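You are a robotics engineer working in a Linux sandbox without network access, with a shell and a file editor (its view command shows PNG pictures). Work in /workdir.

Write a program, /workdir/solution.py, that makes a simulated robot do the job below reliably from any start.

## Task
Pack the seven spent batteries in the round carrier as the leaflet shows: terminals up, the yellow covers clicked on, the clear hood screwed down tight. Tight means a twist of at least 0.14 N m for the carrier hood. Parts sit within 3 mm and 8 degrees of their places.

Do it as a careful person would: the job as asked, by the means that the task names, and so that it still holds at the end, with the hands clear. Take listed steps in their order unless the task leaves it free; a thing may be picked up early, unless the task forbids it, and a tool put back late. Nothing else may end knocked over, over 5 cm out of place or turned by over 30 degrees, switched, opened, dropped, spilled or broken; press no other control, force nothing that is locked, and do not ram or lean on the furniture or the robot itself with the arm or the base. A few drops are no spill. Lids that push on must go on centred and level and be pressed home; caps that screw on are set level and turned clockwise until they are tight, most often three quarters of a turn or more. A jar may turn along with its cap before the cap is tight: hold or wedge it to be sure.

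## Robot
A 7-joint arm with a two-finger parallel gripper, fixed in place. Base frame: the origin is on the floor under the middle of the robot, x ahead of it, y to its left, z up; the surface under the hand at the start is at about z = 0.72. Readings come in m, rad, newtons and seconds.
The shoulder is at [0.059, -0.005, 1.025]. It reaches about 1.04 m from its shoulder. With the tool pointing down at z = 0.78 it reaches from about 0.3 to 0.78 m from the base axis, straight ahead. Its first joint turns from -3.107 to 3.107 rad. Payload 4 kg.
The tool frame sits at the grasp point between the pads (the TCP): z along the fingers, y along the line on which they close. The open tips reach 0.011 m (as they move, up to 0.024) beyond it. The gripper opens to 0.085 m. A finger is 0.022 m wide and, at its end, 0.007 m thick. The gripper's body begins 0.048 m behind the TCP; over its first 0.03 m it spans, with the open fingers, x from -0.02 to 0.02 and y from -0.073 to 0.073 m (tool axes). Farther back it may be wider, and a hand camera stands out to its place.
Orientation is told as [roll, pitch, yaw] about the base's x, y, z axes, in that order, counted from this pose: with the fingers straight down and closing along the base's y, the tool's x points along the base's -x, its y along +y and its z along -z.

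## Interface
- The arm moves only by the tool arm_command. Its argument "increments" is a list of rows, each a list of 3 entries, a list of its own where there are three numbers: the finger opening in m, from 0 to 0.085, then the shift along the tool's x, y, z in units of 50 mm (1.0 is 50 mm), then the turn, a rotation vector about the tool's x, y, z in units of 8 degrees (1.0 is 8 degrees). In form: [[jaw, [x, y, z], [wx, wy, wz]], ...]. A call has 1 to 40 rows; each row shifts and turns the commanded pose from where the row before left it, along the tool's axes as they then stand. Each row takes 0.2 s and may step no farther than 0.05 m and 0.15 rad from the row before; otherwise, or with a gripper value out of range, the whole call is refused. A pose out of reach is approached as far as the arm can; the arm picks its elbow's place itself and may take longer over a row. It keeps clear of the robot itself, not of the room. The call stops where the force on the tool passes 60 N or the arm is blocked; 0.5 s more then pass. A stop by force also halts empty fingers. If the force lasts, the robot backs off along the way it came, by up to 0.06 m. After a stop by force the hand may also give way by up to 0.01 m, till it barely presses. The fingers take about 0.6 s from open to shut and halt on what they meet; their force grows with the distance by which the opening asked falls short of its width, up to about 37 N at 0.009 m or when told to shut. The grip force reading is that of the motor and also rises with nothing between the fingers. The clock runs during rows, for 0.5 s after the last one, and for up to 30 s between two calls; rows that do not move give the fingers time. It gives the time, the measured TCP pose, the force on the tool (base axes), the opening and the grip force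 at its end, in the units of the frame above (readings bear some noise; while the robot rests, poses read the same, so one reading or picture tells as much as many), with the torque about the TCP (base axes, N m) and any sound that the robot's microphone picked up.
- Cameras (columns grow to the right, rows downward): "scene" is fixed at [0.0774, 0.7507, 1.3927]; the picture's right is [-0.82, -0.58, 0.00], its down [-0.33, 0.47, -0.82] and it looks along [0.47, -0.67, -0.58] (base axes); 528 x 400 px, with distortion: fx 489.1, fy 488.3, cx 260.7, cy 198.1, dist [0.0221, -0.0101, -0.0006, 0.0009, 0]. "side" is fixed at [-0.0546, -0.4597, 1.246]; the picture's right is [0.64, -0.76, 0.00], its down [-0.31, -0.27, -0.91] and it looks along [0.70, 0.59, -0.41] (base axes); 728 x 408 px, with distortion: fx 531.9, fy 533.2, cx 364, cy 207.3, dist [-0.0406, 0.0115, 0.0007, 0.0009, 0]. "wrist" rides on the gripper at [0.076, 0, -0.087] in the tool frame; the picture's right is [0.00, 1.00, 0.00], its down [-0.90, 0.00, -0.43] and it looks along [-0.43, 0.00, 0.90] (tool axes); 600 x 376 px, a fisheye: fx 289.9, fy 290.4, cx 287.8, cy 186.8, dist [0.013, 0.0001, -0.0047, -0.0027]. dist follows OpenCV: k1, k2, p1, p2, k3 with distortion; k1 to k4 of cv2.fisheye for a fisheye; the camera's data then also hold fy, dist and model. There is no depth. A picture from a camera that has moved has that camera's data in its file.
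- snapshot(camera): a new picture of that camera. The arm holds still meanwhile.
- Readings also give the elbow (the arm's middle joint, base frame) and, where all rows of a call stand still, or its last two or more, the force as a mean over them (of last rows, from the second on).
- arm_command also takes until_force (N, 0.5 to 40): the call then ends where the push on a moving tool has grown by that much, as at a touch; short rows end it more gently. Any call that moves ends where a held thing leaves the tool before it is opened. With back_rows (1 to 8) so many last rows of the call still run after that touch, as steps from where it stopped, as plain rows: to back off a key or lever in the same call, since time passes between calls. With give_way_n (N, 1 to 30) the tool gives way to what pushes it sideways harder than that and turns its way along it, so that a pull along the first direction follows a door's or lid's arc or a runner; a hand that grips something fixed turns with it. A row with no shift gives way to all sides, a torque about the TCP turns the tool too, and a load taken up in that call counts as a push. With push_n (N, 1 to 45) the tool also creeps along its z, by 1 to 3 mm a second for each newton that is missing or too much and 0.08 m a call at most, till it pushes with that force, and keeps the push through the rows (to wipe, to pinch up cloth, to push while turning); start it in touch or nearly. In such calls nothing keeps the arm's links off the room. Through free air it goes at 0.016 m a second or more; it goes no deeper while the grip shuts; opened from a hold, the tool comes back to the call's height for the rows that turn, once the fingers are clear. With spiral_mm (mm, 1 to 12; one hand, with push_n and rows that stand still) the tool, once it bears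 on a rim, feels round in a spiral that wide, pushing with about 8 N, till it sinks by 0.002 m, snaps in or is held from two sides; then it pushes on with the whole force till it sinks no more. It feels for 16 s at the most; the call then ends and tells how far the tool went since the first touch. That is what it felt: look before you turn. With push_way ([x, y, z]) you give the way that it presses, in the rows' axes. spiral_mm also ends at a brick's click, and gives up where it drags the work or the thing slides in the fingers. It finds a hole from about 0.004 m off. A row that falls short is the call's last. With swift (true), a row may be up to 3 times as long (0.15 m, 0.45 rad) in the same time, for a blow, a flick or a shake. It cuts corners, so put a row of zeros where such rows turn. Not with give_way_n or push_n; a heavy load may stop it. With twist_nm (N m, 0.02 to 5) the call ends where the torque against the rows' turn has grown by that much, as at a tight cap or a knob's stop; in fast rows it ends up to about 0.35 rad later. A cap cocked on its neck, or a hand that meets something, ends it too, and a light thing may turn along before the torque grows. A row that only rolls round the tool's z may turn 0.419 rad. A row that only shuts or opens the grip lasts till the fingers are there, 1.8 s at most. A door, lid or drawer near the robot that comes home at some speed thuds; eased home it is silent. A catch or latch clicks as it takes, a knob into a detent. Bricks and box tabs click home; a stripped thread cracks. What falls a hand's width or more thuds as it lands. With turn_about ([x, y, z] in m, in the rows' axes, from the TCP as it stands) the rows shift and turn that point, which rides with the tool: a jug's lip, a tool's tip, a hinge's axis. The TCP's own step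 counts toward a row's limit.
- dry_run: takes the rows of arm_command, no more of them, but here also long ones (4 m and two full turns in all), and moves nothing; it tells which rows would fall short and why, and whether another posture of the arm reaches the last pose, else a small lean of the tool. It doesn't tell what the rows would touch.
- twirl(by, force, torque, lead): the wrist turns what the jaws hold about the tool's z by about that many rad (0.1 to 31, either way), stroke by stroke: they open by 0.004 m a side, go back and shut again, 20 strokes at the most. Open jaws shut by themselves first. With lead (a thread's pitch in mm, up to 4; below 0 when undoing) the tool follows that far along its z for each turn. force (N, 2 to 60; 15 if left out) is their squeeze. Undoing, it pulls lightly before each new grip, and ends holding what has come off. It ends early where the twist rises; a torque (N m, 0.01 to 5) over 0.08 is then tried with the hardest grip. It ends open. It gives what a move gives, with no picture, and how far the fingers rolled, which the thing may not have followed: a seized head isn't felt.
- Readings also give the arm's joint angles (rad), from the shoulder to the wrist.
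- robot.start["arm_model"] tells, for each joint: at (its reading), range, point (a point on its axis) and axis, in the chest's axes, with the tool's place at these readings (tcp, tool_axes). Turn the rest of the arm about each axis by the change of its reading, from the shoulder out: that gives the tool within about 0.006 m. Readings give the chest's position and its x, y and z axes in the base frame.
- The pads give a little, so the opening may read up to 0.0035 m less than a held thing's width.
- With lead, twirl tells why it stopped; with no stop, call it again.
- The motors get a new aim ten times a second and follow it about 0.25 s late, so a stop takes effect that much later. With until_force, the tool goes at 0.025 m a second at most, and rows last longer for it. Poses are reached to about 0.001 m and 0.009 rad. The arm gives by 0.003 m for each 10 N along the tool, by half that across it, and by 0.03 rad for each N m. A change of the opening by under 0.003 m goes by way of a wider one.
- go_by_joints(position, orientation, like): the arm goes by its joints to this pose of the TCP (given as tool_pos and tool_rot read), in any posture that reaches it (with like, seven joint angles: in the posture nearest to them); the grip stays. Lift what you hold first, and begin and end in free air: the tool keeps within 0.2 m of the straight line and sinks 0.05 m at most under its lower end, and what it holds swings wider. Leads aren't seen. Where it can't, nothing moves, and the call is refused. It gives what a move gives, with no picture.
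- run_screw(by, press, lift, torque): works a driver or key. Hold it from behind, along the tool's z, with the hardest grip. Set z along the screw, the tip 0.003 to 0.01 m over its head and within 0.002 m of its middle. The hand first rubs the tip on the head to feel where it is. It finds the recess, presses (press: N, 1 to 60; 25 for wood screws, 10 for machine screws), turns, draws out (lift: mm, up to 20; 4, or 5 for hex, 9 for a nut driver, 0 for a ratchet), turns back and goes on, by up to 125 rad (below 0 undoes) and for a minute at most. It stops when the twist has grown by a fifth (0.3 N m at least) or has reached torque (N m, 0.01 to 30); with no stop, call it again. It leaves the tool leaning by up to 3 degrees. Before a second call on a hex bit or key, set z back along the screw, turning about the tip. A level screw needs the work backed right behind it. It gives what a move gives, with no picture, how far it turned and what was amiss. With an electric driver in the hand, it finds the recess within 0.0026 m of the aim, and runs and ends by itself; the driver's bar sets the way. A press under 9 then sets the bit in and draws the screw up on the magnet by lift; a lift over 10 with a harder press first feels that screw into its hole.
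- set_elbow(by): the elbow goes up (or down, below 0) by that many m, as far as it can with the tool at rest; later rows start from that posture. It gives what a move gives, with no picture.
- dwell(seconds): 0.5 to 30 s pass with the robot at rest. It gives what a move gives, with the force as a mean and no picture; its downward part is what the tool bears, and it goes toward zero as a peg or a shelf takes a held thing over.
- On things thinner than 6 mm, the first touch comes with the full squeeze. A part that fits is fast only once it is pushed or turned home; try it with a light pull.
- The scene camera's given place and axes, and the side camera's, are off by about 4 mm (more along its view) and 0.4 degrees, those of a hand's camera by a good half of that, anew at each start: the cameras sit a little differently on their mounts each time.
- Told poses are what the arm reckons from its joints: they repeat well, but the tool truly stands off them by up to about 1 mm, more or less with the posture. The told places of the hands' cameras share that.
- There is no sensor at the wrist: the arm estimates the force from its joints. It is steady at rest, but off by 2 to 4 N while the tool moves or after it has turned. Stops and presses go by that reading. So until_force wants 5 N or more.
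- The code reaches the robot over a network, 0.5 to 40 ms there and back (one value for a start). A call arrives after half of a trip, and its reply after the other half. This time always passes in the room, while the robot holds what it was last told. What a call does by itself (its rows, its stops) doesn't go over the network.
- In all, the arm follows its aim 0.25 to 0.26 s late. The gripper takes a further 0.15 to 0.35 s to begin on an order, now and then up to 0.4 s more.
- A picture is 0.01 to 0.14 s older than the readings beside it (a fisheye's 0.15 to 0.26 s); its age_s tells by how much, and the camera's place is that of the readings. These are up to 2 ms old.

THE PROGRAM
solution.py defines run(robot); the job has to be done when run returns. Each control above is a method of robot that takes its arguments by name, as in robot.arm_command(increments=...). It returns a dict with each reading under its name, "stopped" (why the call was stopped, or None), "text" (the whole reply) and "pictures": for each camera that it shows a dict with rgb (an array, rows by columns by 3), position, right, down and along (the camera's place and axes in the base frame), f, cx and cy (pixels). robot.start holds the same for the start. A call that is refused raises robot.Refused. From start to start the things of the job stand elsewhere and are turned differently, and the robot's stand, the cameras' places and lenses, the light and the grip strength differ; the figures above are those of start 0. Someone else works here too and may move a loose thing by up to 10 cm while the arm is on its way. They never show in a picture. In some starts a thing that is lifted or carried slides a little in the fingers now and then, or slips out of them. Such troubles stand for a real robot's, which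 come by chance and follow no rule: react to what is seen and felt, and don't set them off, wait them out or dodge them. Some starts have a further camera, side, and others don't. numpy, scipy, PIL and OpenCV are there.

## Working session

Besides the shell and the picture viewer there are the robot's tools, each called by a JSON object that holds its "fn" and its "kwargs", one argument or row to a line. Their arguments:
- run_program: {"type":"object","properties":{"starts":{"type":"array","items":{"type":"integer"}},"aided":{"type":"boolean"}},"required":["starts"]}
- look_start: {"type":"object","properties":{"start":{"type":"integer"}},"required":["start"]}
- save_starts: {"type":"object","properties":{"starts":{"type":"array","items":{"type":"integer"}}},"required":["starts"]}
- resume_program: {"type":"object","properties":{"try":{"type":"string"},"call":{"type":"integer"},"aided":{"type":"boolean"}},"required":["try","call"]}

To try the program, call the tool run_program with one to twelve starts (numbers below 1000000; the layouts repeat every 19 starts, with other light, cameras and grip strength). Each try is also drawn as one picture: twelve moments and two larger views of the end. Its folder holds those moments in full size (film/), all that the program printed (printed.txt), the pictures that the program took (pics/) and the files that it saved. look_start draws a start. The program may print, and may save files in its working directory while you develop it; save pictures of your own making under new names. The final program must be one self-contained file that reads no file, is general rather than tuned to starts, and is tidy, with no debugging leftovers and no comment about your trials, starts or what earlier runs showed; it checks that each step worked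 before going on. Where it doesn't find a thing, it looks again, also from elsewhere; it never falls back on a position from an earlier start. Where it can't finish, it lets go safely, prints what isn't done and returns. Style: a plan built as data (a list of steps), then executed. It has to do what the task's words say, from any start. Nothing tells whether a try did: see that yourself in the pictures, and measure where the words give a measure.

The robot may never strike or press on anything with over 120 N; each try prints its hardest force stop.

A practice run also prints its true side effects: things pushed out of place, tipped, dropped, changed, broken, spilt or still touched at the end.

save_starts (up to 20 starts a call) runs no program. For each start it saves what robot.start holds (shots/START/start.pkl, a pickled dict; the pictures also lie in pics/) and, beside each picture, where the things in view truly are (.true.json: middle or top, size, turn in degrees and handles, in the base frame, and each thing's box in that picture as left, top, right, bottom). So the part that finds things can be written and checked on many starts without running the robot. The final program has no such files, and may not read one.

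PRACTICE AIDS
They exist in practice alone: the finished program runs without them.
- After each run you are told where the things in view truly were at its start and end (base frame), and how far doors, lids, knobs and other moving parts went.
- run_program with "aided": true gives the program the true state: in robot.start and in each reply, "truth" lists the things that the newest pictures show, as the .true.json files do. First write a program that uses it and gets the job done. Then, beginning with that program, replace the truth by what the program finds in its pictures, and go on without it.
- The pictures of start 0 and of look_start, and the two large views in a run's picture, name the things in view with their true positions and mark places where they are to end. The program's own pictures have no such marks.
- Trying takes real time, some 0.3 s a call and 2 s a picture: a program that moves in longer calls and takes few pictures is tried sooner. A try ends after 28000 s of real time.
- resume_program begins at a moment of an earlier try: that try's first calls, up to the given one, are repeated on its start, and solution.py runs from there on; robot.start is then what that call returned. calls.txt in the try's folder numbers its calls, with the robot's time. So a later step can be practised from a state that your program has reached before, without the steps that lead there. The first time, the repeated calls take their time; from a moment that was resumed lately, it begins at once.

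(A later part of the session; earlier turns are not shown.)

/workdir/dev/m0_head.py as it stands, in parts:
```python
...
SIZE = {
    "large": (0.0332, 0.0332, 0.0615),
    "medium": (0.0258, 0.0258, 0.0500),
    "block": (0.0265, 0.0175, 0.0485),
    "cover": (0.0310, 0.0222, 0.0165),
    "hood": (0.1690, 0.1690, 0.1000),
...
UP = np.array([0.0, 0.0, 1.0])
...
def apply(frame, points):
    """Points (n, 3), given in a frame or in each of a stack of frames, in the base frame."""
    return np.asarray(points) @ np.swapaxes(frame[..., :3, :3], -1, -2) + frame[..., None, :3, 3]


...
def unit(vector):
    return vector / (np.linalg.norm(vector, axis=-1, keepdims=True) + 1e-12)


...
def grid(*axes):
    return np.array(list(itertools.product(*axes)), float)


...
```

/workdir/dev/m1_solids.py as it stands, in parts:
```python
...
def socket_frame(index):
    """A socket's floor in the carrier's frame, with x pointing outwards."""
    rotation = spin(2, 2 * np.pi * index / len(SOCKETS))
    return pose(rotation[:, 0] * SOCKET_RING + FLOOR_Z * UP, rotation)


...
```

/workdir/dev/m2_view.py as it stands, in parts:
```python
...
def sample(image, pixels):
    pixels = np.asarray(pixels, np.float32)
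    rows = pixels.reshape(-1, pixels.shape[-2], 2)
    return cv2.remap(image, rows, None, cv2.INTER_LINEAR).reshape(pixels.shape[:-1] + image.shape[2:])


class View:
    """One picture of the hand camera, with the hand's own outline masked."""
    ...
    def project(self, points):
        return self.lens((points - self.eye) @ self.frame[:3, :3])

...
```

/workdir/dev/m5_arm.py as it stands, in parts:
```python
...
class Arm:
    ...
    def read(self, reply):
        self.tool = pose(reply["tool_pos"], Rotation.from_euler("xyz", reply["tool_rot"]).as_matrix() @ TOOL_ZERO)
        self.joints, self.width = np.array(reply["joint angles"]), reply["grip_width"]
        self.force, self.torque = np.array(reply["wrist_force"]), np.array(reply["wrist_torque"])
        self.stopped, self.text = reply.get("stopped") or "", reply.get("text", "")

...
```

{"fn": "run_program", "kwargs": {
  "starts": [19,20,21,28,29,30,31,33,34,35,36,37],
  "aided": true
}}

```text
start 19: the program ran to its end; ended at 37 s after 26 calls; force stops 0; side effects: none; picture: runs/011_start19/film.png
truly, at the start (base frame, m): large battery middle [0.536, -0.015, 0.76], turned 144.0 degrees; block battery middle [0.557, -0.193, 0.744], turned 67.0 degrees; medium battery middle [0.601, -0.161, 0.745], turned 98.0 degrees; block battery middle [0.511, 0.117, 0.744], turned -174.0 degrees; large battery middle [0.62, 0.035, 0.76], turned -175.0 degrees; block battery middle [0.736, -0.108, 0.753], turned 89.0 degrees; medium battery middle [0.65, -0.088, 0.754], turned 54.0 degrees; terminal cover middle [0.757, -0.178, 0.728], turned -64.0 degrees; terminal cover middle [0.525, -0.078, 0.735], turned 27.0 degrees; terminal cover middle [0.526, -0.137, 0.732], turned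 167.0 degrees; carrier hood middle [0.595, 0.421, 0.779], turned -165.0 degrees
truly, at the end (base frame, m): large battery middle [0.536, -0.015, 0.76], turned 144.0 degrees; block battery middle [0.557, -0.193, 0.744], turned 67.0 degrees; medium battery middle [0.601, -0.161, 0.745], turned 98.0 degrees; block battery middle [0.511, 0.117, 0.744], turned -174.0 degrees; large battery middle [0.62, 0.035, 0.76], turned -175.0 degrees; block battery middle [0.736, -0.108, 0.753], turned 89.0 degrees; medium battery middle [0.65, -0.088, 0.754], turned 54.0 degrees; terminal cover middle [0.757, -0.178, 0.728], turned -64.0 degrees; terminal cover middle [0.525, -0.078, 0.735], turned 27.0 degrees; terminal cover middle [0.526, -0.137, 0.732], turned 167.0 degrees; carrier hood middle [0.595, 0.421, 0.779], turned -165.0 degrees; battery carrier middle [0.635, 0.18, 0.779], turned -90.0 degrees; battery board middle [0.635, 0.18, 0.724], turned -90.0 degrees; leaflet middle [0.85, 0.18, 0.853], turned -90.0 degrees; plain carton middle [0.999, -0.014, 0.816], turned -106.0 degrees; small carton middle [0.968, -0.286, 0.788], turned -78.0 degrees
truly, parts that move: red carton top front flap turns from 90 (shut) to 0 (open) degrees: -52.8 at the start, -52.8 to -52.8 on the way, -52.8 at the end; green-marked carton top front flap turns from 90 (shut) to 0 (open) degrees: -1 at the start, -1 to -1 on the way, -1 at the end; plain carton top front flap turns from 90 (shut) to 0 (open) degrees: 2 at the start, 2 to 2 on the way, 2 at the end; small carton top front flap turns from 90 (shut) to 0 (open) degrees: 48.2 at the start, 48.2 to 48.2 on the way, 48.2 at the end; small carton tape length turns from 0 (shut) to 165 (open) degrees: -90 at the start, -90 to -90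 on the way, -90 at the end
carrier [0.635 0.179 0.749] (0.635, 0.18)
13 11 t: 37.3
tool_pos: [0.6542, -0.1016, 0.82

start 20: the program ran to its end; ended at 44 s after 28 calls; force stops 0; side effects: none; picture: runs/011_start20/film.png
truly, at the start (base frame, m): large battery middle [0.535, -0.1, 0.76], turned 36.0 degrees; block battery middle [0.517, -0.246, 0.744], turned -15.0 degrees; medium battery middle [0.672, -0.208, 0.754], turned 61.0 degrees; block battery middle [0.585, -0.126, 0.753], turned -91.0 degrees; large battery middle [0.779, -0.197, 0.751], turned 134.0 degrees; block battery middle [0.522, 0.227, 0.753], turned 2.0 degrees; medium battery middle [0.624, -0.043, 0.754], turned 74.0 degrees; terminal cover middle [0.739, -0.253, 0.728], turned -168.0 degrees; terminal cover middle [0.472, -0.163, 0.735], turned -50.0 degrees; terminal cover middle [0.604, -0.302, 0.728], turned 136.0 degrees; carrier hood middle [0.57, 0.384, 0.779], turned -76.0 degrees
truly, at the end (base frame, m): large battery middle [0.535, -0.1, 0.76], turned 36.0 degrees; block battery middle [0.517, -0.246, 0.744], turned -15.0 degrees; medium battery middle [0.672, -0.208, 0.754], turned 61.0 degrees; block battery middle [0.585, -0.126, 0.753], turned -91.0 degrees; large battery middle [0.779, -0.197, 0.751], turned 134.0 degrees; block battery middle [0.522, 0.227, 0.753], turned 2.0 degrees; medium battery middle [0.624, -0.043, 0.754], turned 74.0 degrees; terminal cover middle [0.739, -0.253, 0.728], turned -168.0 degrees; terminal cover middle [0.472, -0.163, 0.735], turned -50.0 degrees; terminal cover middle [0.604, -0.302, 0.728], turned 136.0 degrees; carrier hood middle [0.57, 0.384, 0.779], turned -76.0 degrees; battery carrier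 middle [0.585, 0.08, 0.779], turned -90.0 degrees; battery board middle [0.585, 0.08, 0.724], turned -90.0 degrees; leaflet middle [0.8, 0.08, 0.853], turned -90.0 degrees; plain carton middle [0.949, -0.114, 0.816], turned -106.0 degrees; foil-lined carton top front flap middle [0.934, 0.045, 0.905], turned to -35.1 degrees (shut 90.0, open 0.0)
truly, parts that move: red carton top front flap turns from 90 (shut) to 0 (open) degrees: -52.8 at the start, -52.8 to -52.8 on the way, -52.8 at the end; green-marked carton top front flap turns from 90 (shut) to 0 (open) degrees: -1 at the start, -1 to -1 on the way, -1 at the end; plain carton top front flap turns from 90 (shut) to 0 (open) degrees: 2 at the start, 2 to 2 on the way, 2 at the end; foil-lined carton top front flap turns from 90 (shut) to 0 (open) degrees: -35.1 at the start, -35.1 to -35.1 on the way, -35.1 at the end; small carton top front flap turns from 90 (shut) to 0 (open) degrees: 48.2 at the start, 48.2 to 48.2 on the way, 48.2 at the end; small carton tape length turns from 0 (shut) to 165 (open) degrees: -90 at the start, -90 to -90 on the way, -90 at the end; plain carton tape length turns from 0 (shut) to 165 (open) degrees: -90 at the start, -90 to -90 on the way, -90 at the end
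carrier [0.587 0.08  0.749] (0.585, 0.08)
13 11 t: 43.8
tool_pos: [0.6279, -0.0563, 0.82

start 21: the program ran to its end; ended at 36 s after 27 calls; force stops 0; side effects: none; picture: runs/011_start21/film.png
truly, at the start (base frame, m): large battery middle [0.691, -0.119, 0.76], turned -26.0 degrees; block battery middle [0.782, -0.262, 0.733], turned -7.0 degrees; medium battery middle [0.768, -0.316, 0.745], turned -62.0 degrees; block battery middle [0.561, 0.015, 0.744], turned -37.0 degrees; large battery middle [0.763, -0.054, 0.76], turned 7.0 degrees; block battery middle [0.564, -0.259, 0.744], turned 103.0 degrees; medium battery middle [0.565, 0.189, 0.745], turned 123.0 degrees; terminal cover middle [0.658, -0.323, 0.728], turned -24.0 degrees; terminal cover middle [0.564, -0.161, 0.733], turned -62.0 degrees; terminal cover middle [0.614, -0.249, 0.728], turned -144.0 degrees; carrier hood middle [0.685, 0.288, 0.779], turned -90.0 degrees
truly, at the end (base frame, m): large battery middle [0.691, -0.119, 0.76], turned -26.0 degrees; block battery middle [0.782, -0.262, 0.733], turned -7.0 degrees; medium battery middle [0.768, -0.316, 0.745], turned -62.0 degrees; block battery middle [0.561, 0.015, 0.744], turned -37.0 degrees; large battery middle [0.763, -0.054, 0.76], turned 7.0 degrees; block battery middle [0.564, -0.259, 0.744], turned 103.0 degrees; medium battery middle [0.565, 0.189, 0.745], turned 123.0 degrees; terminal cover middle [0.658, -0.323, 0.728], turned -24.0 degrees; terminal cover middle [0.564, -0.161, 0.733], turned -62.0 degrees; terminal cover middle [0.614, -0.249, 0.728], turned -144.0 degrees; carrier hood middle [0.685, 0.288, 0.779], turned -90.0 degrees; battery carrier middle [0.685, 0.08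, 0.779], turned -90.0 degrees; battery board middle [0.685, 0.08, 0.724], turned -90.0 degrees; leaflet middle [0.908, 0.071, 0.853], turned -90.0 degrees; plain carton middle [1.049, -0.114, 0.816], turned -106.0 degrees; plain carton tape length middle [1.047, -0.113, 0.729], turned to -90.0 degrees (shut 0.0, open 165.0)
truly, parts that move: red carton top front flap turns from 90 (shut) to 0 (open) degrees: -52.8 at the start, -52.8 to -52.8 on the way, -52.8 at the end; green-marked carton top front flap turns from 90 (shut) to 0 (open) degrees: -1 at the start, -1 to -1 on the way, -1 at the end; foil-lined carton top front flap turns from 90 (shut) to 0 (open) degrees: -35.1 at the start, -35.1 to -35.1 on the way, -35.1 at the end; plain carton top front flap turns from 90 (shut) to 0 (open) degrees: 2 at the start, 2 to 2 on the way, 2 at the end; small carton top front flap turns from 90 (shut) to 0 (open) degrees: 48.2 at the start, 48.2 to 48.2 on the way, 48.2 at the end; small carton tape length turns from 0 (shut) to 165 (open) degrees: -90 at the start, -90 to -90 on the way, -90 at the end; plain carton tape length turns from 0 (shut) to 165 (open) degrees: -90 at the start, -90 to -90 on the way, -90 at the end
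carrier [0.689 0.077 0.749] (0.685, 0.08)
13 11 t: 36.3
tool_pos: [0.6908, -0.1049, 0.83

start 28: the program ran to its end; ended at 45 s after 28 calls; force stops 0; side effects: none; picture: runs/011_start28/film.png
truly, at the start (base frame, m): large battery middle [0.46, -0.023, 0.751], turned 148.0 degrees; block battery middle [0.614, -0.149, 0.744], turned 136.0 degrees; medium battery middle [0.777, -0.121, 0.745], turned 153.0 degrees; block battery middle [0.698, -0.19, 0.744], turned 173.0 degrees; large battery middle [0.584, -0.061, 0.76], turned 64.0 degrees; block battery middle [0.654, -0.104, 0.753], turned 127.0 degrees; medium battery middle [0.645, -0.042, 0.754], turned 136.0 degrees; terminal cover middle [0.617, 0.052, 0.737], turned -159.0 degrees; terminal cover middle [0.461, 0.04, 0.728], turned -60.0 degrees; terminal cover middle [0.516, -0.228, 0.728], turned -16.0 degrees; carrier hood middle [0.527, 0.427, 0.779], turned 42.0 degrees
truly, at the end (base frame, m): large battery middle [0.46, -0.023, 0.751], turned 148.0 degrees; block battery middle [0.614, -0.149, 0.744], turned 136.0 degrees; medium battery middle [0.777, -0.121, 0.745], turned 153.0 degrees; block battery middle [0.698, -0.19, 0.744], turned 173.0 degrees; large battery middle [0.584, -0.061, 0.76], turned 64.0 degrees; block battery middle [0.654, -0.104, 0.753], turned 127.0 degrees; medium battery middle [0.645, -0.042, 0.754], turned 136.0 degrees; terminal cover middle [0.617, 0.052, 0.737], turned -159.0 degrees; terminal cover middle [0.461, 0.04, 0.728], turned -60.0 degrees; terminal cover middle [0.516, -0.228, 0.728], turned -16.0 degrees; carrier hood middle [0.527, 0.427, 0.779], turned 42.0 degrees; battery carrier middle [0.585, 0.18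, 0.779], turned -90.0 degrees; battery board middle [0.585, 0.18, 0.724], turned -90.0 degrees; leaflet middle [0.808, 0.163, 0.853], turned -88.0 degrees; plain carton middle [0.949, -0.014, 0.816], turned -106.0 degrees; plain carton tape length middle [0.947, -0.013, 0.729], turned to -90.0 degrees (shut 0.0, open 165.0)
truly, parts that move: red carton top front flap turns from 90 (shut) to 0 (open) degrees: -52.8 at the start, -52.8 to -52.8 on the way, -52.8 at the end; green-marked carton top front flap turns from 90 (shut) to 0 (open) degrees: -1 at the start, -1 to -1 on the way, -1 at the end; plain carton top front flap turns from 90 (shut) to 0 (open) degrees: 2 at the start, 2 to 2 on the way, 2 at the end; small carton top front flap turns from 90 (shut) to 0 (open) degrees: 48.2 at the start, 48.2 to 48.2 on the way, 48.2 at the end; small carton tape length turns from 0 (shut) to 165 (open) degrees: -90 at the start, -90 to -90 on the way, -90 at the end; plain carton tape length turns from 0 (shut) to 165 (open) degrees: -90 at the start, -90 to -90 on the way, -90 at the end
carrier [0.584 0.179 0.749] (0.585, 0.18)
13 11 t: 45.1
tool_pos: [0.6132, 0.0383, 0.812

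start 29: the program ran to its end; ended at 42 s after 29 calls; force stops 0; side effects: none; picture: runs/011_start29/film.png
truly, at the start (base frame, m): large battery middle [0.677, -0.077, 0.76], turned -150.0 degrees; block battery middle [0.747, -0.275, 0.744], turned 121.0 degrees; medium battery middle [0.771, -0.085, 0.754], turned 78.0 degrees; block battery middle [0.591, -0.282, 0.744], turned 71.0 degrees; large battery middle [0.848, -0.147, 0.736], turned 94.0 degrees; block battery middle [0.623, -0.104, 0.753], turned -11.0 degrees; medium battery middle [0.645, -0.234, 0.745], turned 76.0 degrees; terminal cover middle [0.563, 0.014, 0.732], turned -122.0 degrees; terminal cover middle [0.564, -0.078, 0.728], turned -107.0 degrees; terminal cover middle [0.672, -0.167, 0.737], turned 140.0 degrees; carrier hood middle [0.649, 0.372, 0.779], turned -65.0 degrees
truly, at the end (base frame, m): large battery middle [0.677, -0.077, 0.76], turned -150.0 degrees; block battery middle [0.747, -0.275, 0.744], turned 121.0 degrees; medium battery middle [0.771, -0.085, 0.754], turned 78.0 degrees; block battery middle [0.591, -0.282, 0.744], turned 71.0 degrees; large battery middle [0.848, -0.147, 0.736], turned 94.0 degrees; block battery middle [0.623, -0.104, 0.753], turned -11.0 degrees; medium battery middle [0.645, -0.234, 0.745], turned 76.0 degrees; terminal cover middle [0.563, 0.014, 0.732], turned -122.0 degrees; terminal cover middle [0.564, -0.078, 0.728], turned -107.0 degrees; terminal cover middle [0.672, -0.167, 0.737], turned 140.0 degrees; carrier hood middle [0.649, 0.372, 0.779], turned -65.0 degrees; battery carrier middle [0.685, 0.13, 0.779], turned -90.0 degrees; battery board middle [0.685, 0.13, 0.724], turned -90.0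 degrees; small carton middle [1.018, -0.336, 0.788], turned -78.0 degrees; small carton tape length middle [1.016, -0.336, 0.738], turned to -90.0 degrees (shut 0.0, open 165.0)
truly, parts that move: red carton top front flap turns from 90 (shut) to 0 (open) degrees: -52.8 at the start, -52.8 to -52.8 on the way, -52.8 at the end; green-marked carton top front flap turns from 90 (shut) to 0 (open) degrees: -1 at the start, -1 to -1 on the way, -1 at the end; foil-lined carton top front flap turns from 90 (shut) to 0 (open) degrees: -35.1 at the start, -35.1 to -35.1 on the way, -35.1 at the end; plain carton top front flap turns from 90 (shut) to 0 (open) degrees: 2 at the start, 2 to 2 on the way, 2 at the end; small carton top front flap turns from 90 (shut) to 0 (open) degrees: 48.2 at the start, 48.2 to 48.2 on the way, 48.2 at the end; small carton tape length turns from 0 (shut) to 165 (open) degrees: -90 at the start, -90 to -90 on the way, -90 at the end; plain carton tape length turns from 0 (shut) to 165 (open) degrees: -90 at the start, -90 to -90 on the way, -90 at the end
carrier [0.683 0.128 0.749] (0.685, 0.13)
13 11 t: 42.1
tool_pos: [0.5918, -0.2679, 0.81

start 30: the program ran to its end; ended at 35 s after 26 calls; force stops 0; side effects: none; picture: runs/011_start30/film.png
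truly, at the start (base frame, m): large battery middle [0.588, -0.164, 0.76], turned -142.0 degrees; block battery middle [0.552, -0.031, 0.753], turned 93.0 degrees; medium battery middle [0.529, -0.25, 0.745], turned -69.0 degrees; block battery middle [0.405, -0.114, 0.744], turned -5.0 degrees; large battery middle [0.76, -0.13, 0.751], turned -15.0 degrees; block battery middle [0.485, -0.092, 0.753], turned 98.0 degrees; medium battery middle [0.411, -0.174, 0.745], turned 35.0 degrees; terminal cover middle [0.458, 0.0, 0.737], turned -19.0 degrees; terminal cover middle [0.658, -0.23, 0.728], turned -154.0 degrees; terminal cover middle [0.487, -0.194, 0.731], turned 172.0 degrees; carrier hood middle [0.512, 0.432, 0.779], turned -140.0 degrees; battery carrier middle [0.535, 0.13, 0.779], turned -90.0 degrees; battery board middle [0.535, 0.13, 0.724], turned -90.0 degrees; leaflet middle [0.75, 0.13, 0.853], turned -90.0 degrees
truly, at the end (base frame, m): large battery middle [0.588, -0.164, 0.76], turned -142.0 degrees; block battery middle [0.552, -0.031, 0.753], turned 93.0 degrees; medium battery middle [0.529, -0.25, 0.745], turned -69.0 degrees; block battery middle [0.405, -0.114, 0.744], turned -5.0 degrees; large battery middle [0.76, -0.13, 0.751], turned -15.0 degrees; block battery middle [0.485, -0.092, 0.753], turned 98.0 degrees; medium battery middle [0.411, -0.174, 0.745], turned 35.0 degrees; terminal cover middle [0.458, 0.0, 0.737], turned -19.0 degrees; terminal cover middle [0.658, -0.23, 0.728], turned -154.0 degrees; terminal cover middle [0.487, -0.194, 0.731], turned 172.0 degrees; carrier hood middle [0.512, 0.432, 0.779], turned -140.0 degrees; battery carrier middle [0.535, 0.13, 0.779], turned -90.0 degrees; battery board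 middle [0.535, 0.13, 0.724], turned -90.0 degrees; leaflet middle [0.75, 0.13, 0.853], turned -90.0 degrees; plain carton middle [0.899, -0.064, 0.816], turned -106.0 degrees; plain carton tape length middle [0.897, -0.063, 0.729], turned to -90.0 degrees (shut 0.0, open 165.0)
truly, parts that move: red carton top front flap turns from 90 (shut) to 0 (open) degrees: -52.8 at the start, -52.8 to -52.8 on the way, -52.8 at the end; green-marked carton top front flap turns from 90 (shut) to 0 (open) degrees: -1 at the start, -1 to -1 on the way, -1 at the end; plain carton top front flap turns from 90 (shut) to 0 (open) degrees: 2 at the start, 2 to 2 on the way, 2 at the end; small carton top front flap turns from 90 (shut) to 0 (open) degrees: 48.2 at the start, 48.2 to 48.2 on the way, 48.2 at the end; small carton tape length turns from 0 (shut) to 165 (open) degrees: -90 at the start, -90 to -90 on the way, -90 at the end; small carton far side panel turns from 0 (shut) to 88 (open) degrees: 0 at the start, 0 to 0 on the way, 0 at the end; plain carton tape length turns from 0 (shut) to 165 (open) degrees: -90 at the start, -90 to -90 on the way, -90 at the end
carrier [0.536 0.131 0.749] (0.535, 0.13)
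13 11 t: 35.4
tool_pos: [0.4912, -0.0797, 0.82

start 31: the program ran to its end; ended at 39 s after 27 calls; force stops 0; side effects: none; picture: runs/011_start31/film.png
truly, at the start (base frame, m): large battery middle [0.718, -0.226, 0.736], turned -179.0 degrees; block battery middle [0.694, -0.127, 0.753], turned 89.0 degrees; medium battery middle [0.758, -0.061, 0.754], turned 5.0 degrees; block battery middle [0.807, -0.181, 0.744], turned 109.0 degrees; large battery middle [0.634, -0.269, 0.751], turned -167.0 degrees; block battery middle [0.602, -0.004, 0.753], turned 151.0 degrees; medium battery middle [0.553, 0.025, 0.745], turned 82.0 degrees; terminal cover middle [0.608, -0.102, 0.737], turned 41.0 degrees; terminal cover middle [0.563, -0.193, 0.728], turned -15.0 degrees; terminal cover middle [0.684, 0.0, 0.737], turned 135.0 degrees; carrier hood middle [0.623, 0.402, 0.777], turned -125.0 degrees; battery carrier middle [0.685, 0.13, 0.779], turned -90.0 degrees; battery board middle [0.685, 0.13, 0.724], turned -90.0 degrees
truly, at the end (base frame, m): large battery middle [0.718, -0.226, 0.736], turned -179.0 degrees; block battery middle [0.694, -0.127, 0.753], turned 89.0 degrees; medium battery middle [0.758, -0.061, 0.754], turned 5.0 degrees; block battery middle [0.807, -0.181, 0.744], turned 109.0 degrees; large battery middle [0.634, -0.269, 0.751], turned -167.0 degrees; block battery middle [0.602, -0.004, 0.753], turned 151.0 degrees; medium battery middle [0.553, 0.025, 0.745], turned 82.0 degrees; terminal cover middle [0.608, -0.102, 0.737], turned 41.0 degrees; terminal cover middle [0.563, -0.193, 0.728], turned -15.0 degrees; terminal cover middle [0.684, 0.0, 0.737], turned 135.0 degrees; carrier hood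 middle [0.623, 0.402, 0.777], turned -125.0 degrees; battery carrier middle [0.685, 0.13, 0.779], turned -90.0 degrees; battery board middle [0.685, 0.13, 0.724], turned -90.0 degrees; leaflet middle [0.9, 0.13, 0.853], turned -90.0 degrees
truly, parts that move: red carton top front flap turns from 90 (shut) to 0 (open) degrees: -52.8 at the start, -52.8 to -52.8 on the way, -52.8 at the end; green-marked carton top front flap turns from 90 (shut) to 0 (open) degrees: -1 at the start, -1 to -1 on the way, -1 at the end; plain carton top front flap turns from 90 (shut) to 0 (open) degrees: 2 at the start, 2 to 2 on the way, 2 at the end; small carton top front flap turns from 90 (shut) to 0 (open) degrees: 48.2 at the start, 48.2 to 48.2 on the way, 48.2 at the end; small carton tape length turns from 0 (shut) to 165 (open) degrees: -90 at the start, -90 to -90 on the way, -90 at the end
carrier [0.683 0.125 0.749] (0.685, 0.13)
close hood off [0.   0.   0.03] [0.622 0.404 0.876] 0.0037 [ 0.5  1.2 -0.3  0.4  0.2  1.6 -1.4] 
13 11 t: 38.8
tool_pos: [0.5461, 0.0383, 0.819

start 33: the program ran to its end; ended at 41 s after 26 calls; force stops 0; side effects: none; picture: runs/011_start33/film.png
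truly, at the start (base frame, m): large battery middle [0.684, -0.073, 0.76], turned 175.0 degrees; block battery middle [0.624, -0.065, 0.753], turned -111.0 degrees; medium battery middle [0.698, -0.178, 0.745], turned -158.0 degrees; block battery middle [0.778, -0.044, 0.733], turned 171.0 degrees; large battery middle [0.677, -0.014, 0.76], turned 100.0 degrees; block battery middle [0.556, 0.039, 0.753], turned 53.0 degrees; medium battery middle [0.644, -0.184, 0.745], turned 37.0 degrees; terminal cover middle [0.632, 0.105, 0.737], turned -129.0 degrees; terminal cover middle [0.568, -0.036, 0.737], turned -40.0 degrees; terminal cover middle [0.626, 0.035, 0.737], turned -15.0 degrees; carrier hood middle [0.585, 0.471, 0.779], turned -137.0 degrees; battery carrier middle [0.635, 0.23, 0.779], turned -90.0 degrees; battery board middle [0.635, 0.23, 0.724], turned -90.0 degrees
truly, at the end (base frame, m): large battery middle [0.684, -0.073, 0.76], turned 175.0 degrees; block battery middle [0.624, -0.065, 0.753], turned -111.0 degrees; medium battery middle [0.698, -0.178, 0.745], turned -158.0 degrees; block battery middle [0.778, -0.044, 0.733], turned 171.0 degrees; large battery middle [0.677, -0.014, 0.76], turned 100.0 degrees; block battery middle [0.556, 0.039, 0.753], turned 53.0 degrees; medium battery middle [0.644, -0.184, 0.745], turned 37.0 degrees; terminal cover middle [0.632, 0.105, 0.737], turned -129.0 degrees; terminal cover middle [0.568, -0.036, 0.737], turned -40.0 degrees; terminal cover middle [0.626, 0.035, 0.737], turned -15.0 degrees; carrier hood middle [0.585, 0.471, 0.779], turned -137.0 degrees; small carton middle [0.968, -0.236, 0.788], turned -78.0 degrees; small carton tape length middle [0.966, -0.236, 0.738], turned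 to -90.0 degrees (shut 0.0, open 165.0); small carton top front flap middle [0.993, -0.231, 0.874], turned to 48.2 degrees (shut 90.0, open 0.0); small carton far side panel middle [1.051, -0.148, 0.788], turned to 0.0 degrees (shut 0.0, open 88.0); small carton top left flap middle [1.049, -0.141, 0.888], turned to -12.0 degrees (shut 90.0, open 0.0)
truly, parts that move: red carton top front flap turns from 90 (shut) to 0 (open) degrees: -52.8 at the start, -52.8 to -52.8 on the way, -52.8 at the end; green-marked carton top front flap turns from 90 (shut) to 0 (open) degrees: -1 at the start, -1 to -1 on the way, -1 at the end; foil-lined carton top front flap turns from 90 (shut) to 0 (open) degrees: -35.1 at the start, -35.1 to -35.1 on the way, -35.1 at the end; plain carton top front flap turns from 90 (shut) to 0 (open) degrees: 2 at the start, 2 to 2 on the way, 2 at the end; small carton top front flap turns from 90 (shut) to 0 (open) degrees: 48.2 at the start, 48.2 to 48.2 on the way, 48.2 at the end; small carton tape length turns from 0 (shut) to 165 (open) degrees: -90 at the start, -90 to -90 on the way, -90 at the end; plain carton tape length turns from 0 (shut) to 165 (open) degrees: -90 at the start, -90 to -90 on the way, -90 at the end; small carton far side panel turns from 0 (shut) to 88 (open) degrees: 0 at the start, 0 to 0 on the way, 0 at the end
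carrier [0.632 0.23  0.749] (0.635, 0.23)
13 11 t: 40.9
tool_pos: [0.7099, -0.1707, 0.82

start 34: the program ran to its end; ended at 39 s after 26 calls; force stops 0; side effects: none; picture: runs/011_start34/film.png
truly, at the start (base frame, m): large battery middle [0.743, -0.213, 0.76], turned -75.0 degrees; block battery middle [0.563, -0.291, 0.744], turned 24.0 degrees; medium battery middle [0.564, -0.187, 0.745], turned -177.0 degrees; block battery middle [0.866, -0.218, 0.744], turned -104.0 degrees; large battery middle [0.68, -0.182, 0.76], turned -21.0 degrees; block battery middle [0.709, -0.367, 0.744], turned -119.0 degrees; medium battery middle [0.616, -0.297, 0.745], turned -43.0 degrees; terminal cover middle [0.671, -0.093, 0.737], turned -91.0 degrees; terminal cover middle [0.715, -0.114, 0.737], turned -163.0 degrees; terminal cover middle [0.605, -0.094, 0.737], turned -123.0 degrees; carrier hood middle [0.633, 0.309, 0.777], turned 154.0 degrees; battery carrier middle [0.685, 0.03, 0.779], turned -90.0 degrees; battery board middle [0.685, 0.03, 0.724], turned -90.0 degrees
truly, at the end (base frame, m): large battery middle [0.743, -0.213, 0.76], turned -75.0 degrees; block battery middle [0.563, -0.291, 0.744], turned 24.0 degrees; medium battery middle [0.564, -0.187, 0.745], turned -177.0 degrees; block battery middle [0.866, -0.218, 0.744], turned -104.0 degrees; large battery middle [0.68, -0.182, 0.76], turned -21.0 degrees; block battery middle [0.709, -0.367, 0.744], turned -119.0 degrees; medium battery middle [0.616, -0.297, 0.745], turned -43.0 degrees; terminal cover middle [0.671, -0.093, 0.737], turned -91.0 degrees; terminal cover middle [0.715, -0.114, 0.737], turned -163.0 degrees; terminal cover middle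 [0.605, -0.094, 0.737], turned -123.0 degrees; carrier hood middle [0.633, 0.309, 0.777], turned 154.0 degrees; battery carrier middle [0.685, 0.03, 0.779], turned -90.0 degrees; battery board middle [0.685, 0.03, 0.724], turned -90.0 degrees; leaflet middle [0.9, 0.03, 0.853], turned -90.0 degrees; plain carton middle [1.049, -0.164, 0.816], turned -106.0 degrees
truly, parts that move: red carton top front flap turns from 90 (shut) to 0 (open) degrees: -52.8 at the start, -52.8 to -52.8 on the way, -52.8 at the end; green-marked carton top front flap turns from 90 (shut) to 0 (open) degrees: -1 at the start, -1 to -1 on the way, -1 at the end; plain carton top front flap turns from 90 (shut) to 0 (open) degrees: 2 at the start, 2 to 2 on the way, 2 at the end; small carton top front flap turns from 90 (shut) to 0 (open) degrees: 48.2 at the start, 48.2 to 48.2 on the way, 48.2 at the end; small carton tape length turns from 0 (shut) to 165 (open) degrees: -90 at the start, -90 to -90 on the way, -90 at the end
carrier [0.683 0.023 0.749] (0.685, 0.03)
13 11 t: 39.1
tool_pos: [0.6062, -0.1084, 0.81

start 35: the program ran to its end; ended at 40 s after 27 calls; force stops 0; side effects: none; picture: runs/011_start35/film.png
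truly, at the start (base frame, m): large battery middle [0.457, 0.202, 0.751], turned 170.0 degrees; block battery middle [0.533, -0.206, 0.729], turned -167.0 degrees; medium battery middle [0.768, -0.176, 0.745], turned 28.0 degrees; block battery middle [0.46, -0.004, 0.744], turned 88.0 degrees; large battery middle [0.611, -0.256, 0.751], turned -119.0 degrees; block battery middle [0.649, 0.011, 0.753], turned 44.0 degrees; medium battery middle [0.587, -0.005, 0.754], turned -90.0 degrees; terminal cover middle [0.767, -0.122, 0.728], turned 62.0 degrees; terminal cover middle [0.582, -0.139, 0.737], turned -179.0 degrees; terminal cover middle [0.538, -0.249, 0.728], turned 174.0 degrees; carrier hood middle [0.562, 0.388, 0.779], turned -91.0 degrees
truly, at the end (base frame, m): large battery middle [0.457, 0.202, 0.751], turned 170.0 degrees; block battery middle [0.533, -0.206, 0.729], turned -167.0 degrees; medium battery middle [0.768, -0.176, 0.745], turned 28.0 degrees; block battery middle [0.46, -0.004, 0.744], turned 88.0 degrees; large battery middle [0.611, -0.256, 0.751], turned -119.0 degrees; block battery middle [0.649, 0.011, 0.753], turned 44.0 degrees; medium battery middle [0.587, -0.005, 0.754], turned -90.0 degrees; terminal cover middle [0.767, -0.122, 0.728], turned 62.0 degrees; terminal cover middle [0.582, -0.139, 0.737], turned -179.0 degrees; terminal cover middle [0.538, -0.249, 0.728], turned 174.0 degrees; carrier hood middle [0.562, 0.388, 0.779], turned -91.0 degrees; plain carton top front flap middle [0.95, -0.064, 0.944], turned to 2.0 degrees (shut 90.0, open 0.0); plain carton middle [0.949, -0.063, 0.816], turned -106.0 degrees; leaflet middle [0.8, 0.13, 0.853], turned -90.0 degrees; plain carton tape length middle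 [0.947, -0.063, 0.729], turned to -90.0 degrees (shut 0.0, open 165.0); foil-lined carton top front flap middle [0.934, 0.095, 0.905], turned to -35.1 degrees (shut 90.0, open 0.0)
truly, parts that move: red carton top front flap turns from 90 (shut) to 0 (open) degrees: -52.8 at the start, -52.8 to -52.8 on the way, -52.8 at the end; green-marked carton top front flap turns from 90 (shut) to 0 (open) degrees: -1 at the start, -1 to -1 on the way, -1 at the end; plain carton top front flap turns from 90 (shut) to 0 (open) degrees: 2 at the start, 2 to 2 on the way, 2 at the end; foil-lined carton top front flap turns from 90 (shut) to 0 (open) degrees: -35.1 at the start, -35.1 to -35.1 on the way, -35.1 at the end; small carton top front flap turns from 90 (shut) to 0 (open) degrees: 48.2 at the start, 48.2 to 48.2 on the way, 48.2 at the end; small carton tape length turns from 0 (shut) to 165 (open) degrees: -90 at the start, -90 to -90 on the way, -90 at the end; small carton far side panel turns from 0 (shut) to 88 (open) degrees: 0 at the start, 0 to 0 on the way, 0 at the end; plain carton tape length turns from 0 (shut) to 165 (open) degrees: -90 at the start, -90 to -90 on the way, -90 at the end
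carrier [0.587 0.134 0.749] (0.585, 0.13)
13 11 t: 40.2
tool_pos: [0.7225, -0.0897, 0.88

start 36: the program ran to its end; ended at 37 s after 27 calls; force stops 0; side effects: none; picture: runs/011_start36/film.png
truly, at the start (base frame, m): large battery middle [0.799, -0.149, 0.751], turned 33.0 degrees; block battery middle [0.589, -0.026, 0.753], turned -122.0 degrees; medium battery middle [0.568, -0.129, 0.754], turned 15.0 degrees; block battery middle [0.645, 0.009, 0.753], turned 3.0 degrees; large battery middle [0.571, -0.198, 0.751], turned -64.0 degrees; block battery middle [0.705, -0.199, 0.744], turned -4.0 degrees; medium battery middle [0.696, -0.086, 0.754], turned 107.0 degrees; terminal cover middle [0.522, -0.181, 0.732], turned 99.0 degrees; terminal cover middle [0.51, -0.097, 0.728], turned -132.0 degrees; terminal cover middle [0.526, 0.003, 0.736], turned -136.0 degrees; carrier hood middle [0.613, 0.43, 0.779], turned -119.0 degrees; battery carrier middle [0.635, 0.13, 0.779], turned -90.0 degrees; battery board middle [0.635, 0.13, 0.724], turned -90.0 degrees
truly, at the end (base frame, m): large battery middle [0.799, -0.149, 0.751], turned 33.0 degrees; block battery middle [0.589, -0.026, 0.753], turned -122.0 degrees; medium battery middle [0.568, -0.129, 0.754], turned 15.0 degrees; block battery middle [0.645, 0.009, 0.753], turned 3.0 degrees; large battery middle [0.571, -0.198, 0.751], turned -64.0 degrees; block battery middle [0.705, -0.199, 0.744], turned -4.0 degrees; medium battery middle [0.696, -0.086, 0.754], turned 107.0 degrees; terminal cover middle [0.522, -0.181, 0.732], turned 99.0 degrees; terminal cover middle [0.51, -0.097, 0.728], turned -132.0 degrees; terminal cover middle [0.526, 0.003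, 0.736], turned -136.0 degrees; carrier hood middle [0.613, 0.43, 0.779], turned -119.0 degrees; battery carrier middle [0.635, 0.13, 0.779], turned -90.0 degrees; battery board middle [0.635, 0.13, 0.724], turned -90.0 degrees; leaflet middle [0.85, 0.13, 0.853], turned -90.0 degrees; foil-lined carton top front flap middle [0.984, 0.095, 0.905], turned to -35.1 degrees (shut 90.0, open 0.0); plain carton middle [0.999, -0.064, 0.816], turned -106.0 degrees
truly, parts that move: red carton top front flap turns from 90 (shut) to 0 (open) degrees: -52.8 at the start, -52.8 to -52.8 on the way, -52.8 at the end; green-marked carton top front flap turns from 90 (shut) to 0 (open) degrees: -1 at the start, -1 to -1 on the way, -1 at the end; foil-lined carton top front flap turns from 90 (shut) to 0 (open) degrees: -35.1 at the start, -35.1 to -35.1 on the way, -35.1 at the end; plain carton top front flap turns from 90 (shut) to 0 (open) degrees: 2 at the start, 2 to 2 on the way, 2 at the end; small carton top front flap turns from 90 (shut) to 0 (open) degrees: 48.2 at the start, 48.2 to 48.2 on the way, 48.2 at the end; small carton tape length turns from 0 (shut) to 165 (open) degrees: -90 at the start, -90 to -90 on the way, -90 at the end
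carrier [0.632 0.128 0.749] (0.635, 0.13)
13 11 t: 36.9
tool_pos: [0.6457, 0.0234, 0.828

start 37: the program ran to its end; ended at 40 s after 27 calls; force stops 0; side effects: none; picture: runs/011_start37/film.png
truly, at the start (base frame, m): large battery middle [0.667, -0.217, 0.76], turned -51.0 degrees; block battery middle [0.565, -0.315, 0.744], turned 18.0 degrees; medium battery middle [0.524, -0.262, 0.733], turned 179.0 degrees; block battery middle [0.495, -0.302, 0.744], turned 44.0 degrees; large battery middle [0.66, -0.151, 0.76], turned -171.0 degrees; block battery middle [0.559, -0.046, 0.753], turned -114.0 degrees; medium battery middle [0.589, -0.091, 0.754], turned 79.0 degrees; terminal cover middle [0.74, -0.207, 0.728], turned 161.0 degrees; terminal cover middle [0.468, -0.188, 0.733], turned -178.0 degrees; terminal cover middle [0.605, -0.182, 0.737], turned 46.0 degrees; carrier hood middle [0.577, 0.357, 0.779], turned 94.0 degrees
truly, at the end (base frame, m): large battery middle [0.667, -0.217, 0.76], turned -51.0 degrees; block battery middle [0.565, -0.315, 0.744], turned 18.0 degrees; medium battery middle [0.524, -0.262, 0.733], turned 179.0 degrees; block battery middle [0.495, -0.302, 0.744], turned 44.0 degrees; large battery middle [0.66, -0.151, 0.76], turned -171.0 degrees; block battery middle [0.559, -0.046, 0.753], turned -114.0 degrees; medium battery middle [0.589, -0.091, 0.754], turned 79.0 degrees; terminal cover middle [0.74, -0.207, 0.728], turned 161.0 degrees; terminal cover middle [0.468, -0.188, 0.733], turned -178.0 degrees; terminal cover middle [0.605, -0.182, 0.737], turned 46.0 degrees; carrier hood middle [0.577, 0.357, 0.779], turned 94.0 degrees; battery carrier middle [0.585, 0.08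, 0.779], turned -90.0 degrees; battery board middle [0.585, 0.08, 0.724], turned -90.0 degrees; leaflet middle [0.8, 0.08, 0.853], turned -90.0 degrees; plain carton middle [0.949, -0.113, 0.816], turned -106.0 degrees; plain carton tape length middle [0.947, -0.113, 0.729], turned to -90.0 degrees (shut 0.0, open 165.0)
truly, parts that move: red carton top front flap turns from 90 (shut) to 0 (open) degrees: -52.8 at the start, -52.8 to -52.8 on the way, -52.8 at the end; green-marked carton top front flap turns from 90 (shut) to 0 (open) degrees: -1 at the start, -1 to -1 on the way, -1 at the end; plain carton top front flap turns from 90 (shut) to 0 (open) degrees: 2 at the start, 2 to 2 on the way, 2 at the end; foil-lined carton top front flap turns from 90 (shut) to 0 (open) degrees: -35.1 at the start, -35.1 to -35.1 on the way, -35.1 at the end; small carton top front flap turns from 90 (shut) to 0 (open) degrees: 48.2 at the start, 48.2 to 48.2 on the way, 48.2 at the end; small carton tape length turns from 0 (shut) to 165 (open) degrees: -90 at the start, -90 to -90 on the way, -90 at the end; plain carton tape length turns from 0 (shut) to 165 (open) degrees: -90 at the start, -90 to -90 on the way, -90 at the end
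carrier [0.584 0.074 0.749] (0.585, 0.08)
13 11 t: 39.5
tool_pos: [0.6042, -0.1838, 0.83
```

```bash
cd /workdir
ls runs/011_start28/film | head -20; python3 - <<'E'
import pickle,cv2,numpy as np,glob
for r in ('011_start28','011_start21'):
    D=pickle.load(open(f'runs/{r}/shots.pkl','rb'))
    for s in D['shots']:
        print(s['tag'],[(t['centre'],t['yaw']) for t in s['truth'] if t['name']=='leaflet'],end='; ')
    print()
f=sorted(glob.glob('runs/011_start28/film/*'))
a,b=cv2.imread(f[0]),cv2.imread(f[-1]); print(a.shape,b.shape,f[0],f[-1])
E
```

```text
00_0s.png
01_7s.png
02_7s.png
03_16s.png
04_22s.png
05_22s.png
06_28s.png
07_28s.png
08_36s.png
09_44s.png
10_44s.png
11_45s.png
start []; tour0 [([0.808, 0.163, 0.853], -88.0)]; tour1 [([0.808, 0.163, 0.853], -88.0)]; tour2 []; tour3 [([0.808, 0.163, 0.853], -88.0)]; tour4 [([0.808, 0.163, 0.853], -88.0)]; tour5 [([0.808, 0.163, 0.853], -88.0)]; tour6 [([0.808, 0.163, 0.853], -88.0)]; tour7 [([0.808, 0.163, 0.853], -88.0)]; tour8 [([0.808, 0.163, 0.853], -88.0)]; close hood [([0.808, 0.163, 0.853], -88.0)]; close block [([0.808, 0.163, 0.853], -88.0)]; close cover [([0.808, 0.163, 0.853], -88.0)]; 
start []; tour0 [([0.908, 0.071, 0.853], -90.0)]; tour1 [([0.908, 0.071, 0.853], -90.0)]; tour2 [([0.908, 0.071, 0.853], -90.0)]; tour3 [([0.908, 0.071, 0.853], -90.0)]; tour4 [([0.908, 0.071, 0.853], -90.0)]; tour5 [([0.908, 0.071, 0.853], -90.0)]; tour6 [([0.908, 0.071, 0.853], -90.0)]; tour7 [([0.908, 0.071, 0.853], -90.0)]; tour8 []; close block []; close cover [([0.908, 0.071, 0.853], -90.0)]; close large [([0.908, 0.071, 0.853], -90.0)]; 
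(400, 640, 3) (400, 640, 3) runs/011_start28/film/00_0s.png runs/011_start28/film/11_45s.png
```

```bash
cd /workdir/dev; cat > data.py <<'E'
import pickle,glob,time,sys
KINDS={'large battery':'large','medium battery':'medium','block battery':'block','terminal cover':'cover','carrier hood':'hood'}
def load(*mods):
    for m in mods: exec(open(m).read(),sys._getframe(1).f_globals)
RUNS=sorted(glob.glob('../runs/01[01]_start*'),key=lambda s:s[-2:])
E
cat > t3.py <<'E'
from data import *
load('m0_head.py','m1_solids.py','m2_view.py')
col={}
for r in RUNS:
    D=pickle.load(open(r+'/shots.pkl','rb')); B=D['board']; meds=[]
    for s in D['shots']:
        v=View(s['pic'],s['tool'],s['width'],np.eye(4))
        def get(P):
            px=v.project(P); ok=sample(v.clear,px)>0; return sample(v.rgb,px)[ok].astype(float)
        g=grid(np.linspace(-.09,.09,10),np.r_[np.linspace(-.29,-.1,12),.1,.12],[0]); c=get(apply(B,g))
        if len(c)<20: continue
        m=np.median(c,0); meds.append(m)
        def add(k,P):
            c=get(P)
            if len(c): col.setdefault(k,[]).append((c+4)/(m+4))
        add('board',apply(B,g[::5])); add('bench',apply(B,grid(np.linspace(-.14,0.04,5),[-.34,-.42,-.5],[-.009]))); add('metal',apply(B,grid(np.linspace(.12,0.22,4),[-.34,-.42,-.5],[-.009])))
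        a=np.linspace(0,6.28,10); add('disc',apply(B,np.c_[.025*np.cos(a),.025*np.sin(a),0*a+.008]))
        if s['tag'] in('tour3','tour4','tour5','tour6'): add('rim',apply(B@socket_frame(0),np.c_[.0185*np.cos(a),.0185*np.sin(a),0*a+.018]))
        for t in D['things']:
            k=KINDS[t['name']]; c=np.array(t['centre']); e=unit(v.eye-c)
            if t['tilt']>1 or np.linalg.norm(v.eye-c)>0.33: continue
            j=np.random.randn(4,3)*0.0012
            if k=='cover': add(k,c+j)
            elif k=='hood': add('knob',c+[0,0,.043]+j+0.01*unit(np.cross(e,UP)))
            else:
                if e[2]<0.87: add(k,c+j-[0,0,0.004]+unit(e*[1,1,0])*SIZE[k][1]/2)
                if k!='block': add('top',c+j+[0,0,SIZE[k][2]/2])
    meds=np.array(meds); print(r[-2:],np.median(meds,0),'G range',meds[:,1].min(),meds[:,1].max(),'chroma sd',np.log(meds[:,[0,2]]/meds[:,1:2]).std(0).round(3))
im=np.full((700,1500,3),255,np.uint8)
cs=dict(board=(120,180,220),bench=(40,70,110),metal=(200,200,150),disc=(120,60,120),rim=(0,0,255),knob=(120,120,255),cover=(0,220,240),large=(255,0,0),medium=(0,170,0),block=(0,0,0),top=(160,160,160))
W=np.array([170,138,88.])
for k,c in col.items():
    c=np.log(np.vstack(c)*W); a,b,l=c[:,0]-c[:,1],c[:,2]-c[:,1],c.max(1)-np.log(170)
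    print(k,len(c),*[np.percentile(x,[3,15,50,85,97]).round(2) for x in (a,b,l)])
    for i in np.random.permutation(len(c))[:500]:
        cv2.circle(im,(int(300+a[i]*250),int(200-b[i]*250)),2,cs[k],-1); cv2.circle(im,(int(1100+(a[i]-b[i])*200),int(150-l[i]*200)),2,cs[k],-1)
cv2.imwrite('../v/a.png',im)
E
python3 t3.py
```

```text
19 [140. 124.  95.] G range 106.0 141.0 chroma sd [0.008 0.014]
20 [146.5 140.  109. ] G range 93.0 159.0 chroma sd [0.013 0.02 ]
21 [163. 133.  98.] G range 119.5 160.5 chroma sd [0.019 0.021]
25 [144.25 132.    99.  ] G range 125.0 136.0 chroma sd [0.009 0.013]
27 [151.  127.5  92. ] G range 102.5 140.5 chroma sd [0.016 0.023]
28 [105.  89.  64.] G range 81.0 105.0 chroma sd [0.011 0.028]
29 [135.   114.5   85.25] G range 100.5 120.0 chroma sd [0.009 0.01 ]
30 [156. 131.  96.] G range 123.0 142.0 chroma sd [0.009 0.011]
31 [176.75 155.   108.  ] G range 146.0 170.0 chroma sd [0.008 0.037]
33 [173.5  140.5   95.25] G range 117.0 152.0 chroma sd [0.016 0.03 ]
34 [117.5   99.5   69.75] G range 91.0 107.0 chroma sd [0.016 0.017]
35 [140. 118.  89.] G range 104.0 129.0 chroma sd [0.006 0.016]
36 [141. 120.  91.] G range 112.0 131.0 chroma sd [0.012 0.01 ]
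37 [144. 119.  84.] G range 108.0 140.0 chroma sd [0.01  0.033]
board 3421 [-0.01  0.17  0.2   0.23  0.26] [-0.7  -0.48 -0.44 -0.38 -0.05] [-1.15 -0.24  0.    0.15  0.26]
bench 1194 [0.02 0.16 0.19 0.21 0.24] [-0.7  -0.31 -0.28 -0.24 -0.11] [-1.23 -0.67 -0.49 -0.38  0.  ]
metal 1037 [-0.03 -0.02 -0.    0.02  0.04] [-0.18 -0.15 -0.13 -0.1  -0.05] [-0.34 -0.1   0.04  0.18  0.29]
disc 1299 [-0.01  0.01  0.04  0.1   1.07] [-0.22 -0.14 -0.1  -0.06 -0.03] [-1.18 -1.07 -0.95 -0.82 -0.29]
top 779 [-0.04 -0.01  0.02  0.05  0.08] [-0.2  -0.16 -0.12 -0.06  0.02] [-0.66 -0.46 -0.04  0.4   0.57]
block 414 [-0.03  0.05  0.13  0.19  0.24] [-0.44 -0.35 -0.24 -0.14 -0.09] [-1.97 -1.65 -1.23 -0.57 -0.21]
large 320 [-0.41 -0.25 -0.08  0.03  0.07] [-0.12 -0.04  0.1   0.2   0.34] [-1.51 -1.33 -1.13 -0.87 -0.61]
medium 252 [-0.76 -0.6  -0.36 -0.17 -0.09] [-0.78 -0.73 -0.66 -0.56 -0.41] [-1.3  -1.21 -1.04 -0.72 -0.53]
rim 560 [0.28 0.62 0.91 1.07 1.26] [-0.36 -0.26 -0.2  -0.14 -0.07] [-1.3  -0.77 -0.2   0.    0.08]
cover 474 [0.08 0.18 0.22 0.24 0.25] [-1.81 -1.56 -1.4  -1.15 -0.9 ] [0.19 0.3  0.38 0.43 0.5 ]
knob 32 [0.93 0.95 1.   1.1  1.2 ] [-0.32 -0.24 -0.22 -0.19 -0.15] [0.21 0.21 0.28 0.3  0.38]
```

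View /workdir/v/a.png

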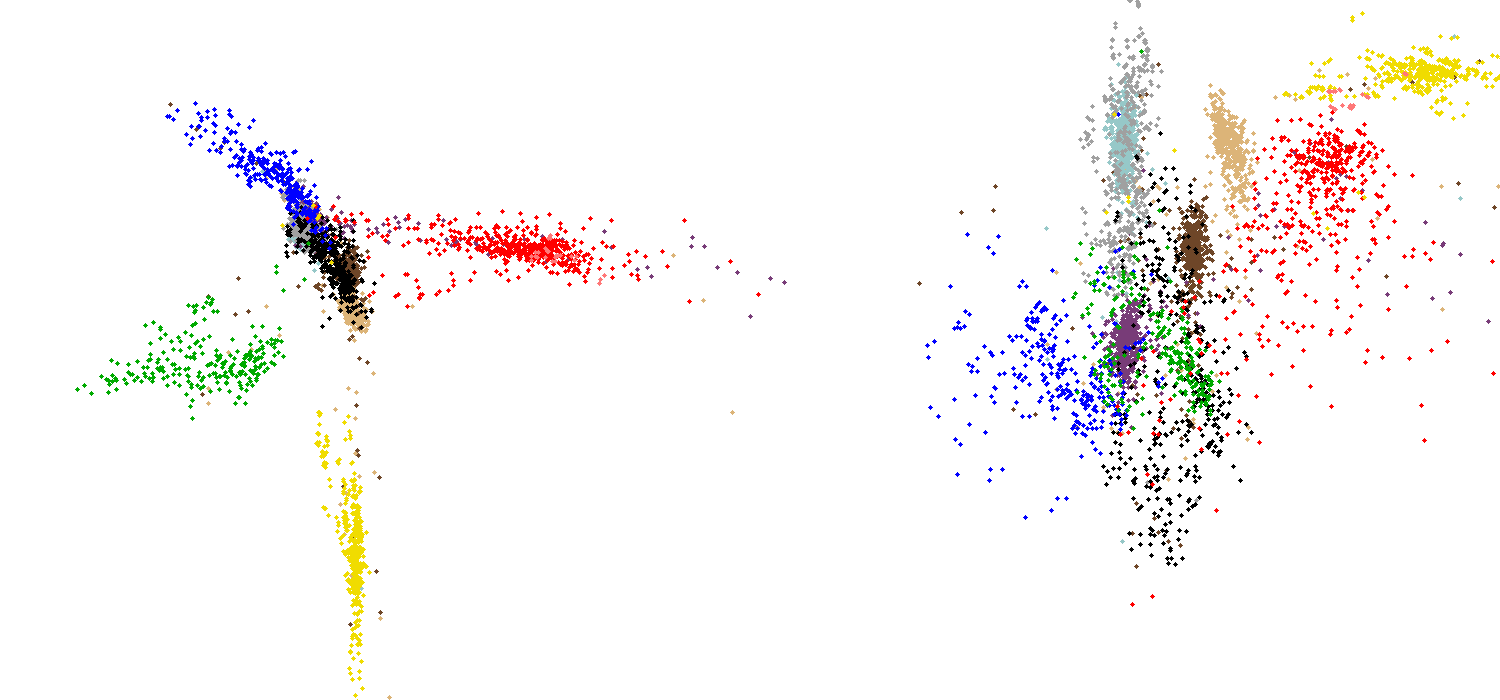

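```bash
cd /workdir/dev; cat > t4.py <<'E'
from data import *
load('m0_head.py','m1_solids.py','m2_view.py')
out=[]
for r in RUNS:
    D=pickle.load(open(r+'/shots.pkl','rb'))
    for s in D['shots']:
        if not s['tag'].startswith('close') or 'hood' in s['tag']: continue
        v=View(s['pic'],s['tool'],s['width'],np.eye(4))
        ts=[t for t in D['things'] if KINDS[t['name']]==s['tag'][6:]]
        t=min(ts,key=lambda t:np.linalg.norm(v.project(np.array(t['centre']))-[288,220]))
        if t['tilt']<50 and sum(o[0]==t['name'] and o[1]<50 for o in out)>=(4 if 'block' in t['name'] else 2): continue
        u=v.project(np.array(t['centre'])).astype(int); im=cv2.getRectSubPix(v.rgb,(130,130),(float(u[0]),float(u[1])))[::-1,::-1,::-1]
        im=cv2.resize(np.clip(im*1.4,0,255).astype(np.uint8),None,fx=2.2,fy=2.2,interpolation=cv2.INTER_CUBIC); cv2.putText(im,r[-2:],(3,15),0,.5,(0,0,255)); out.append((t['name'],t['tilt'],im))
ims=[o[2] for o in sorted(out,key=lambda o:o[:2])]
while len(ims)%6: ims.append(ims[0]*0)
cv2.imwrite('../v/a.png',np.vstack([np.hstack(ims[i:i+6]) for i in range(0,len(ims),6)]))
E
python3 t4.py
```

```text
(no output)
```

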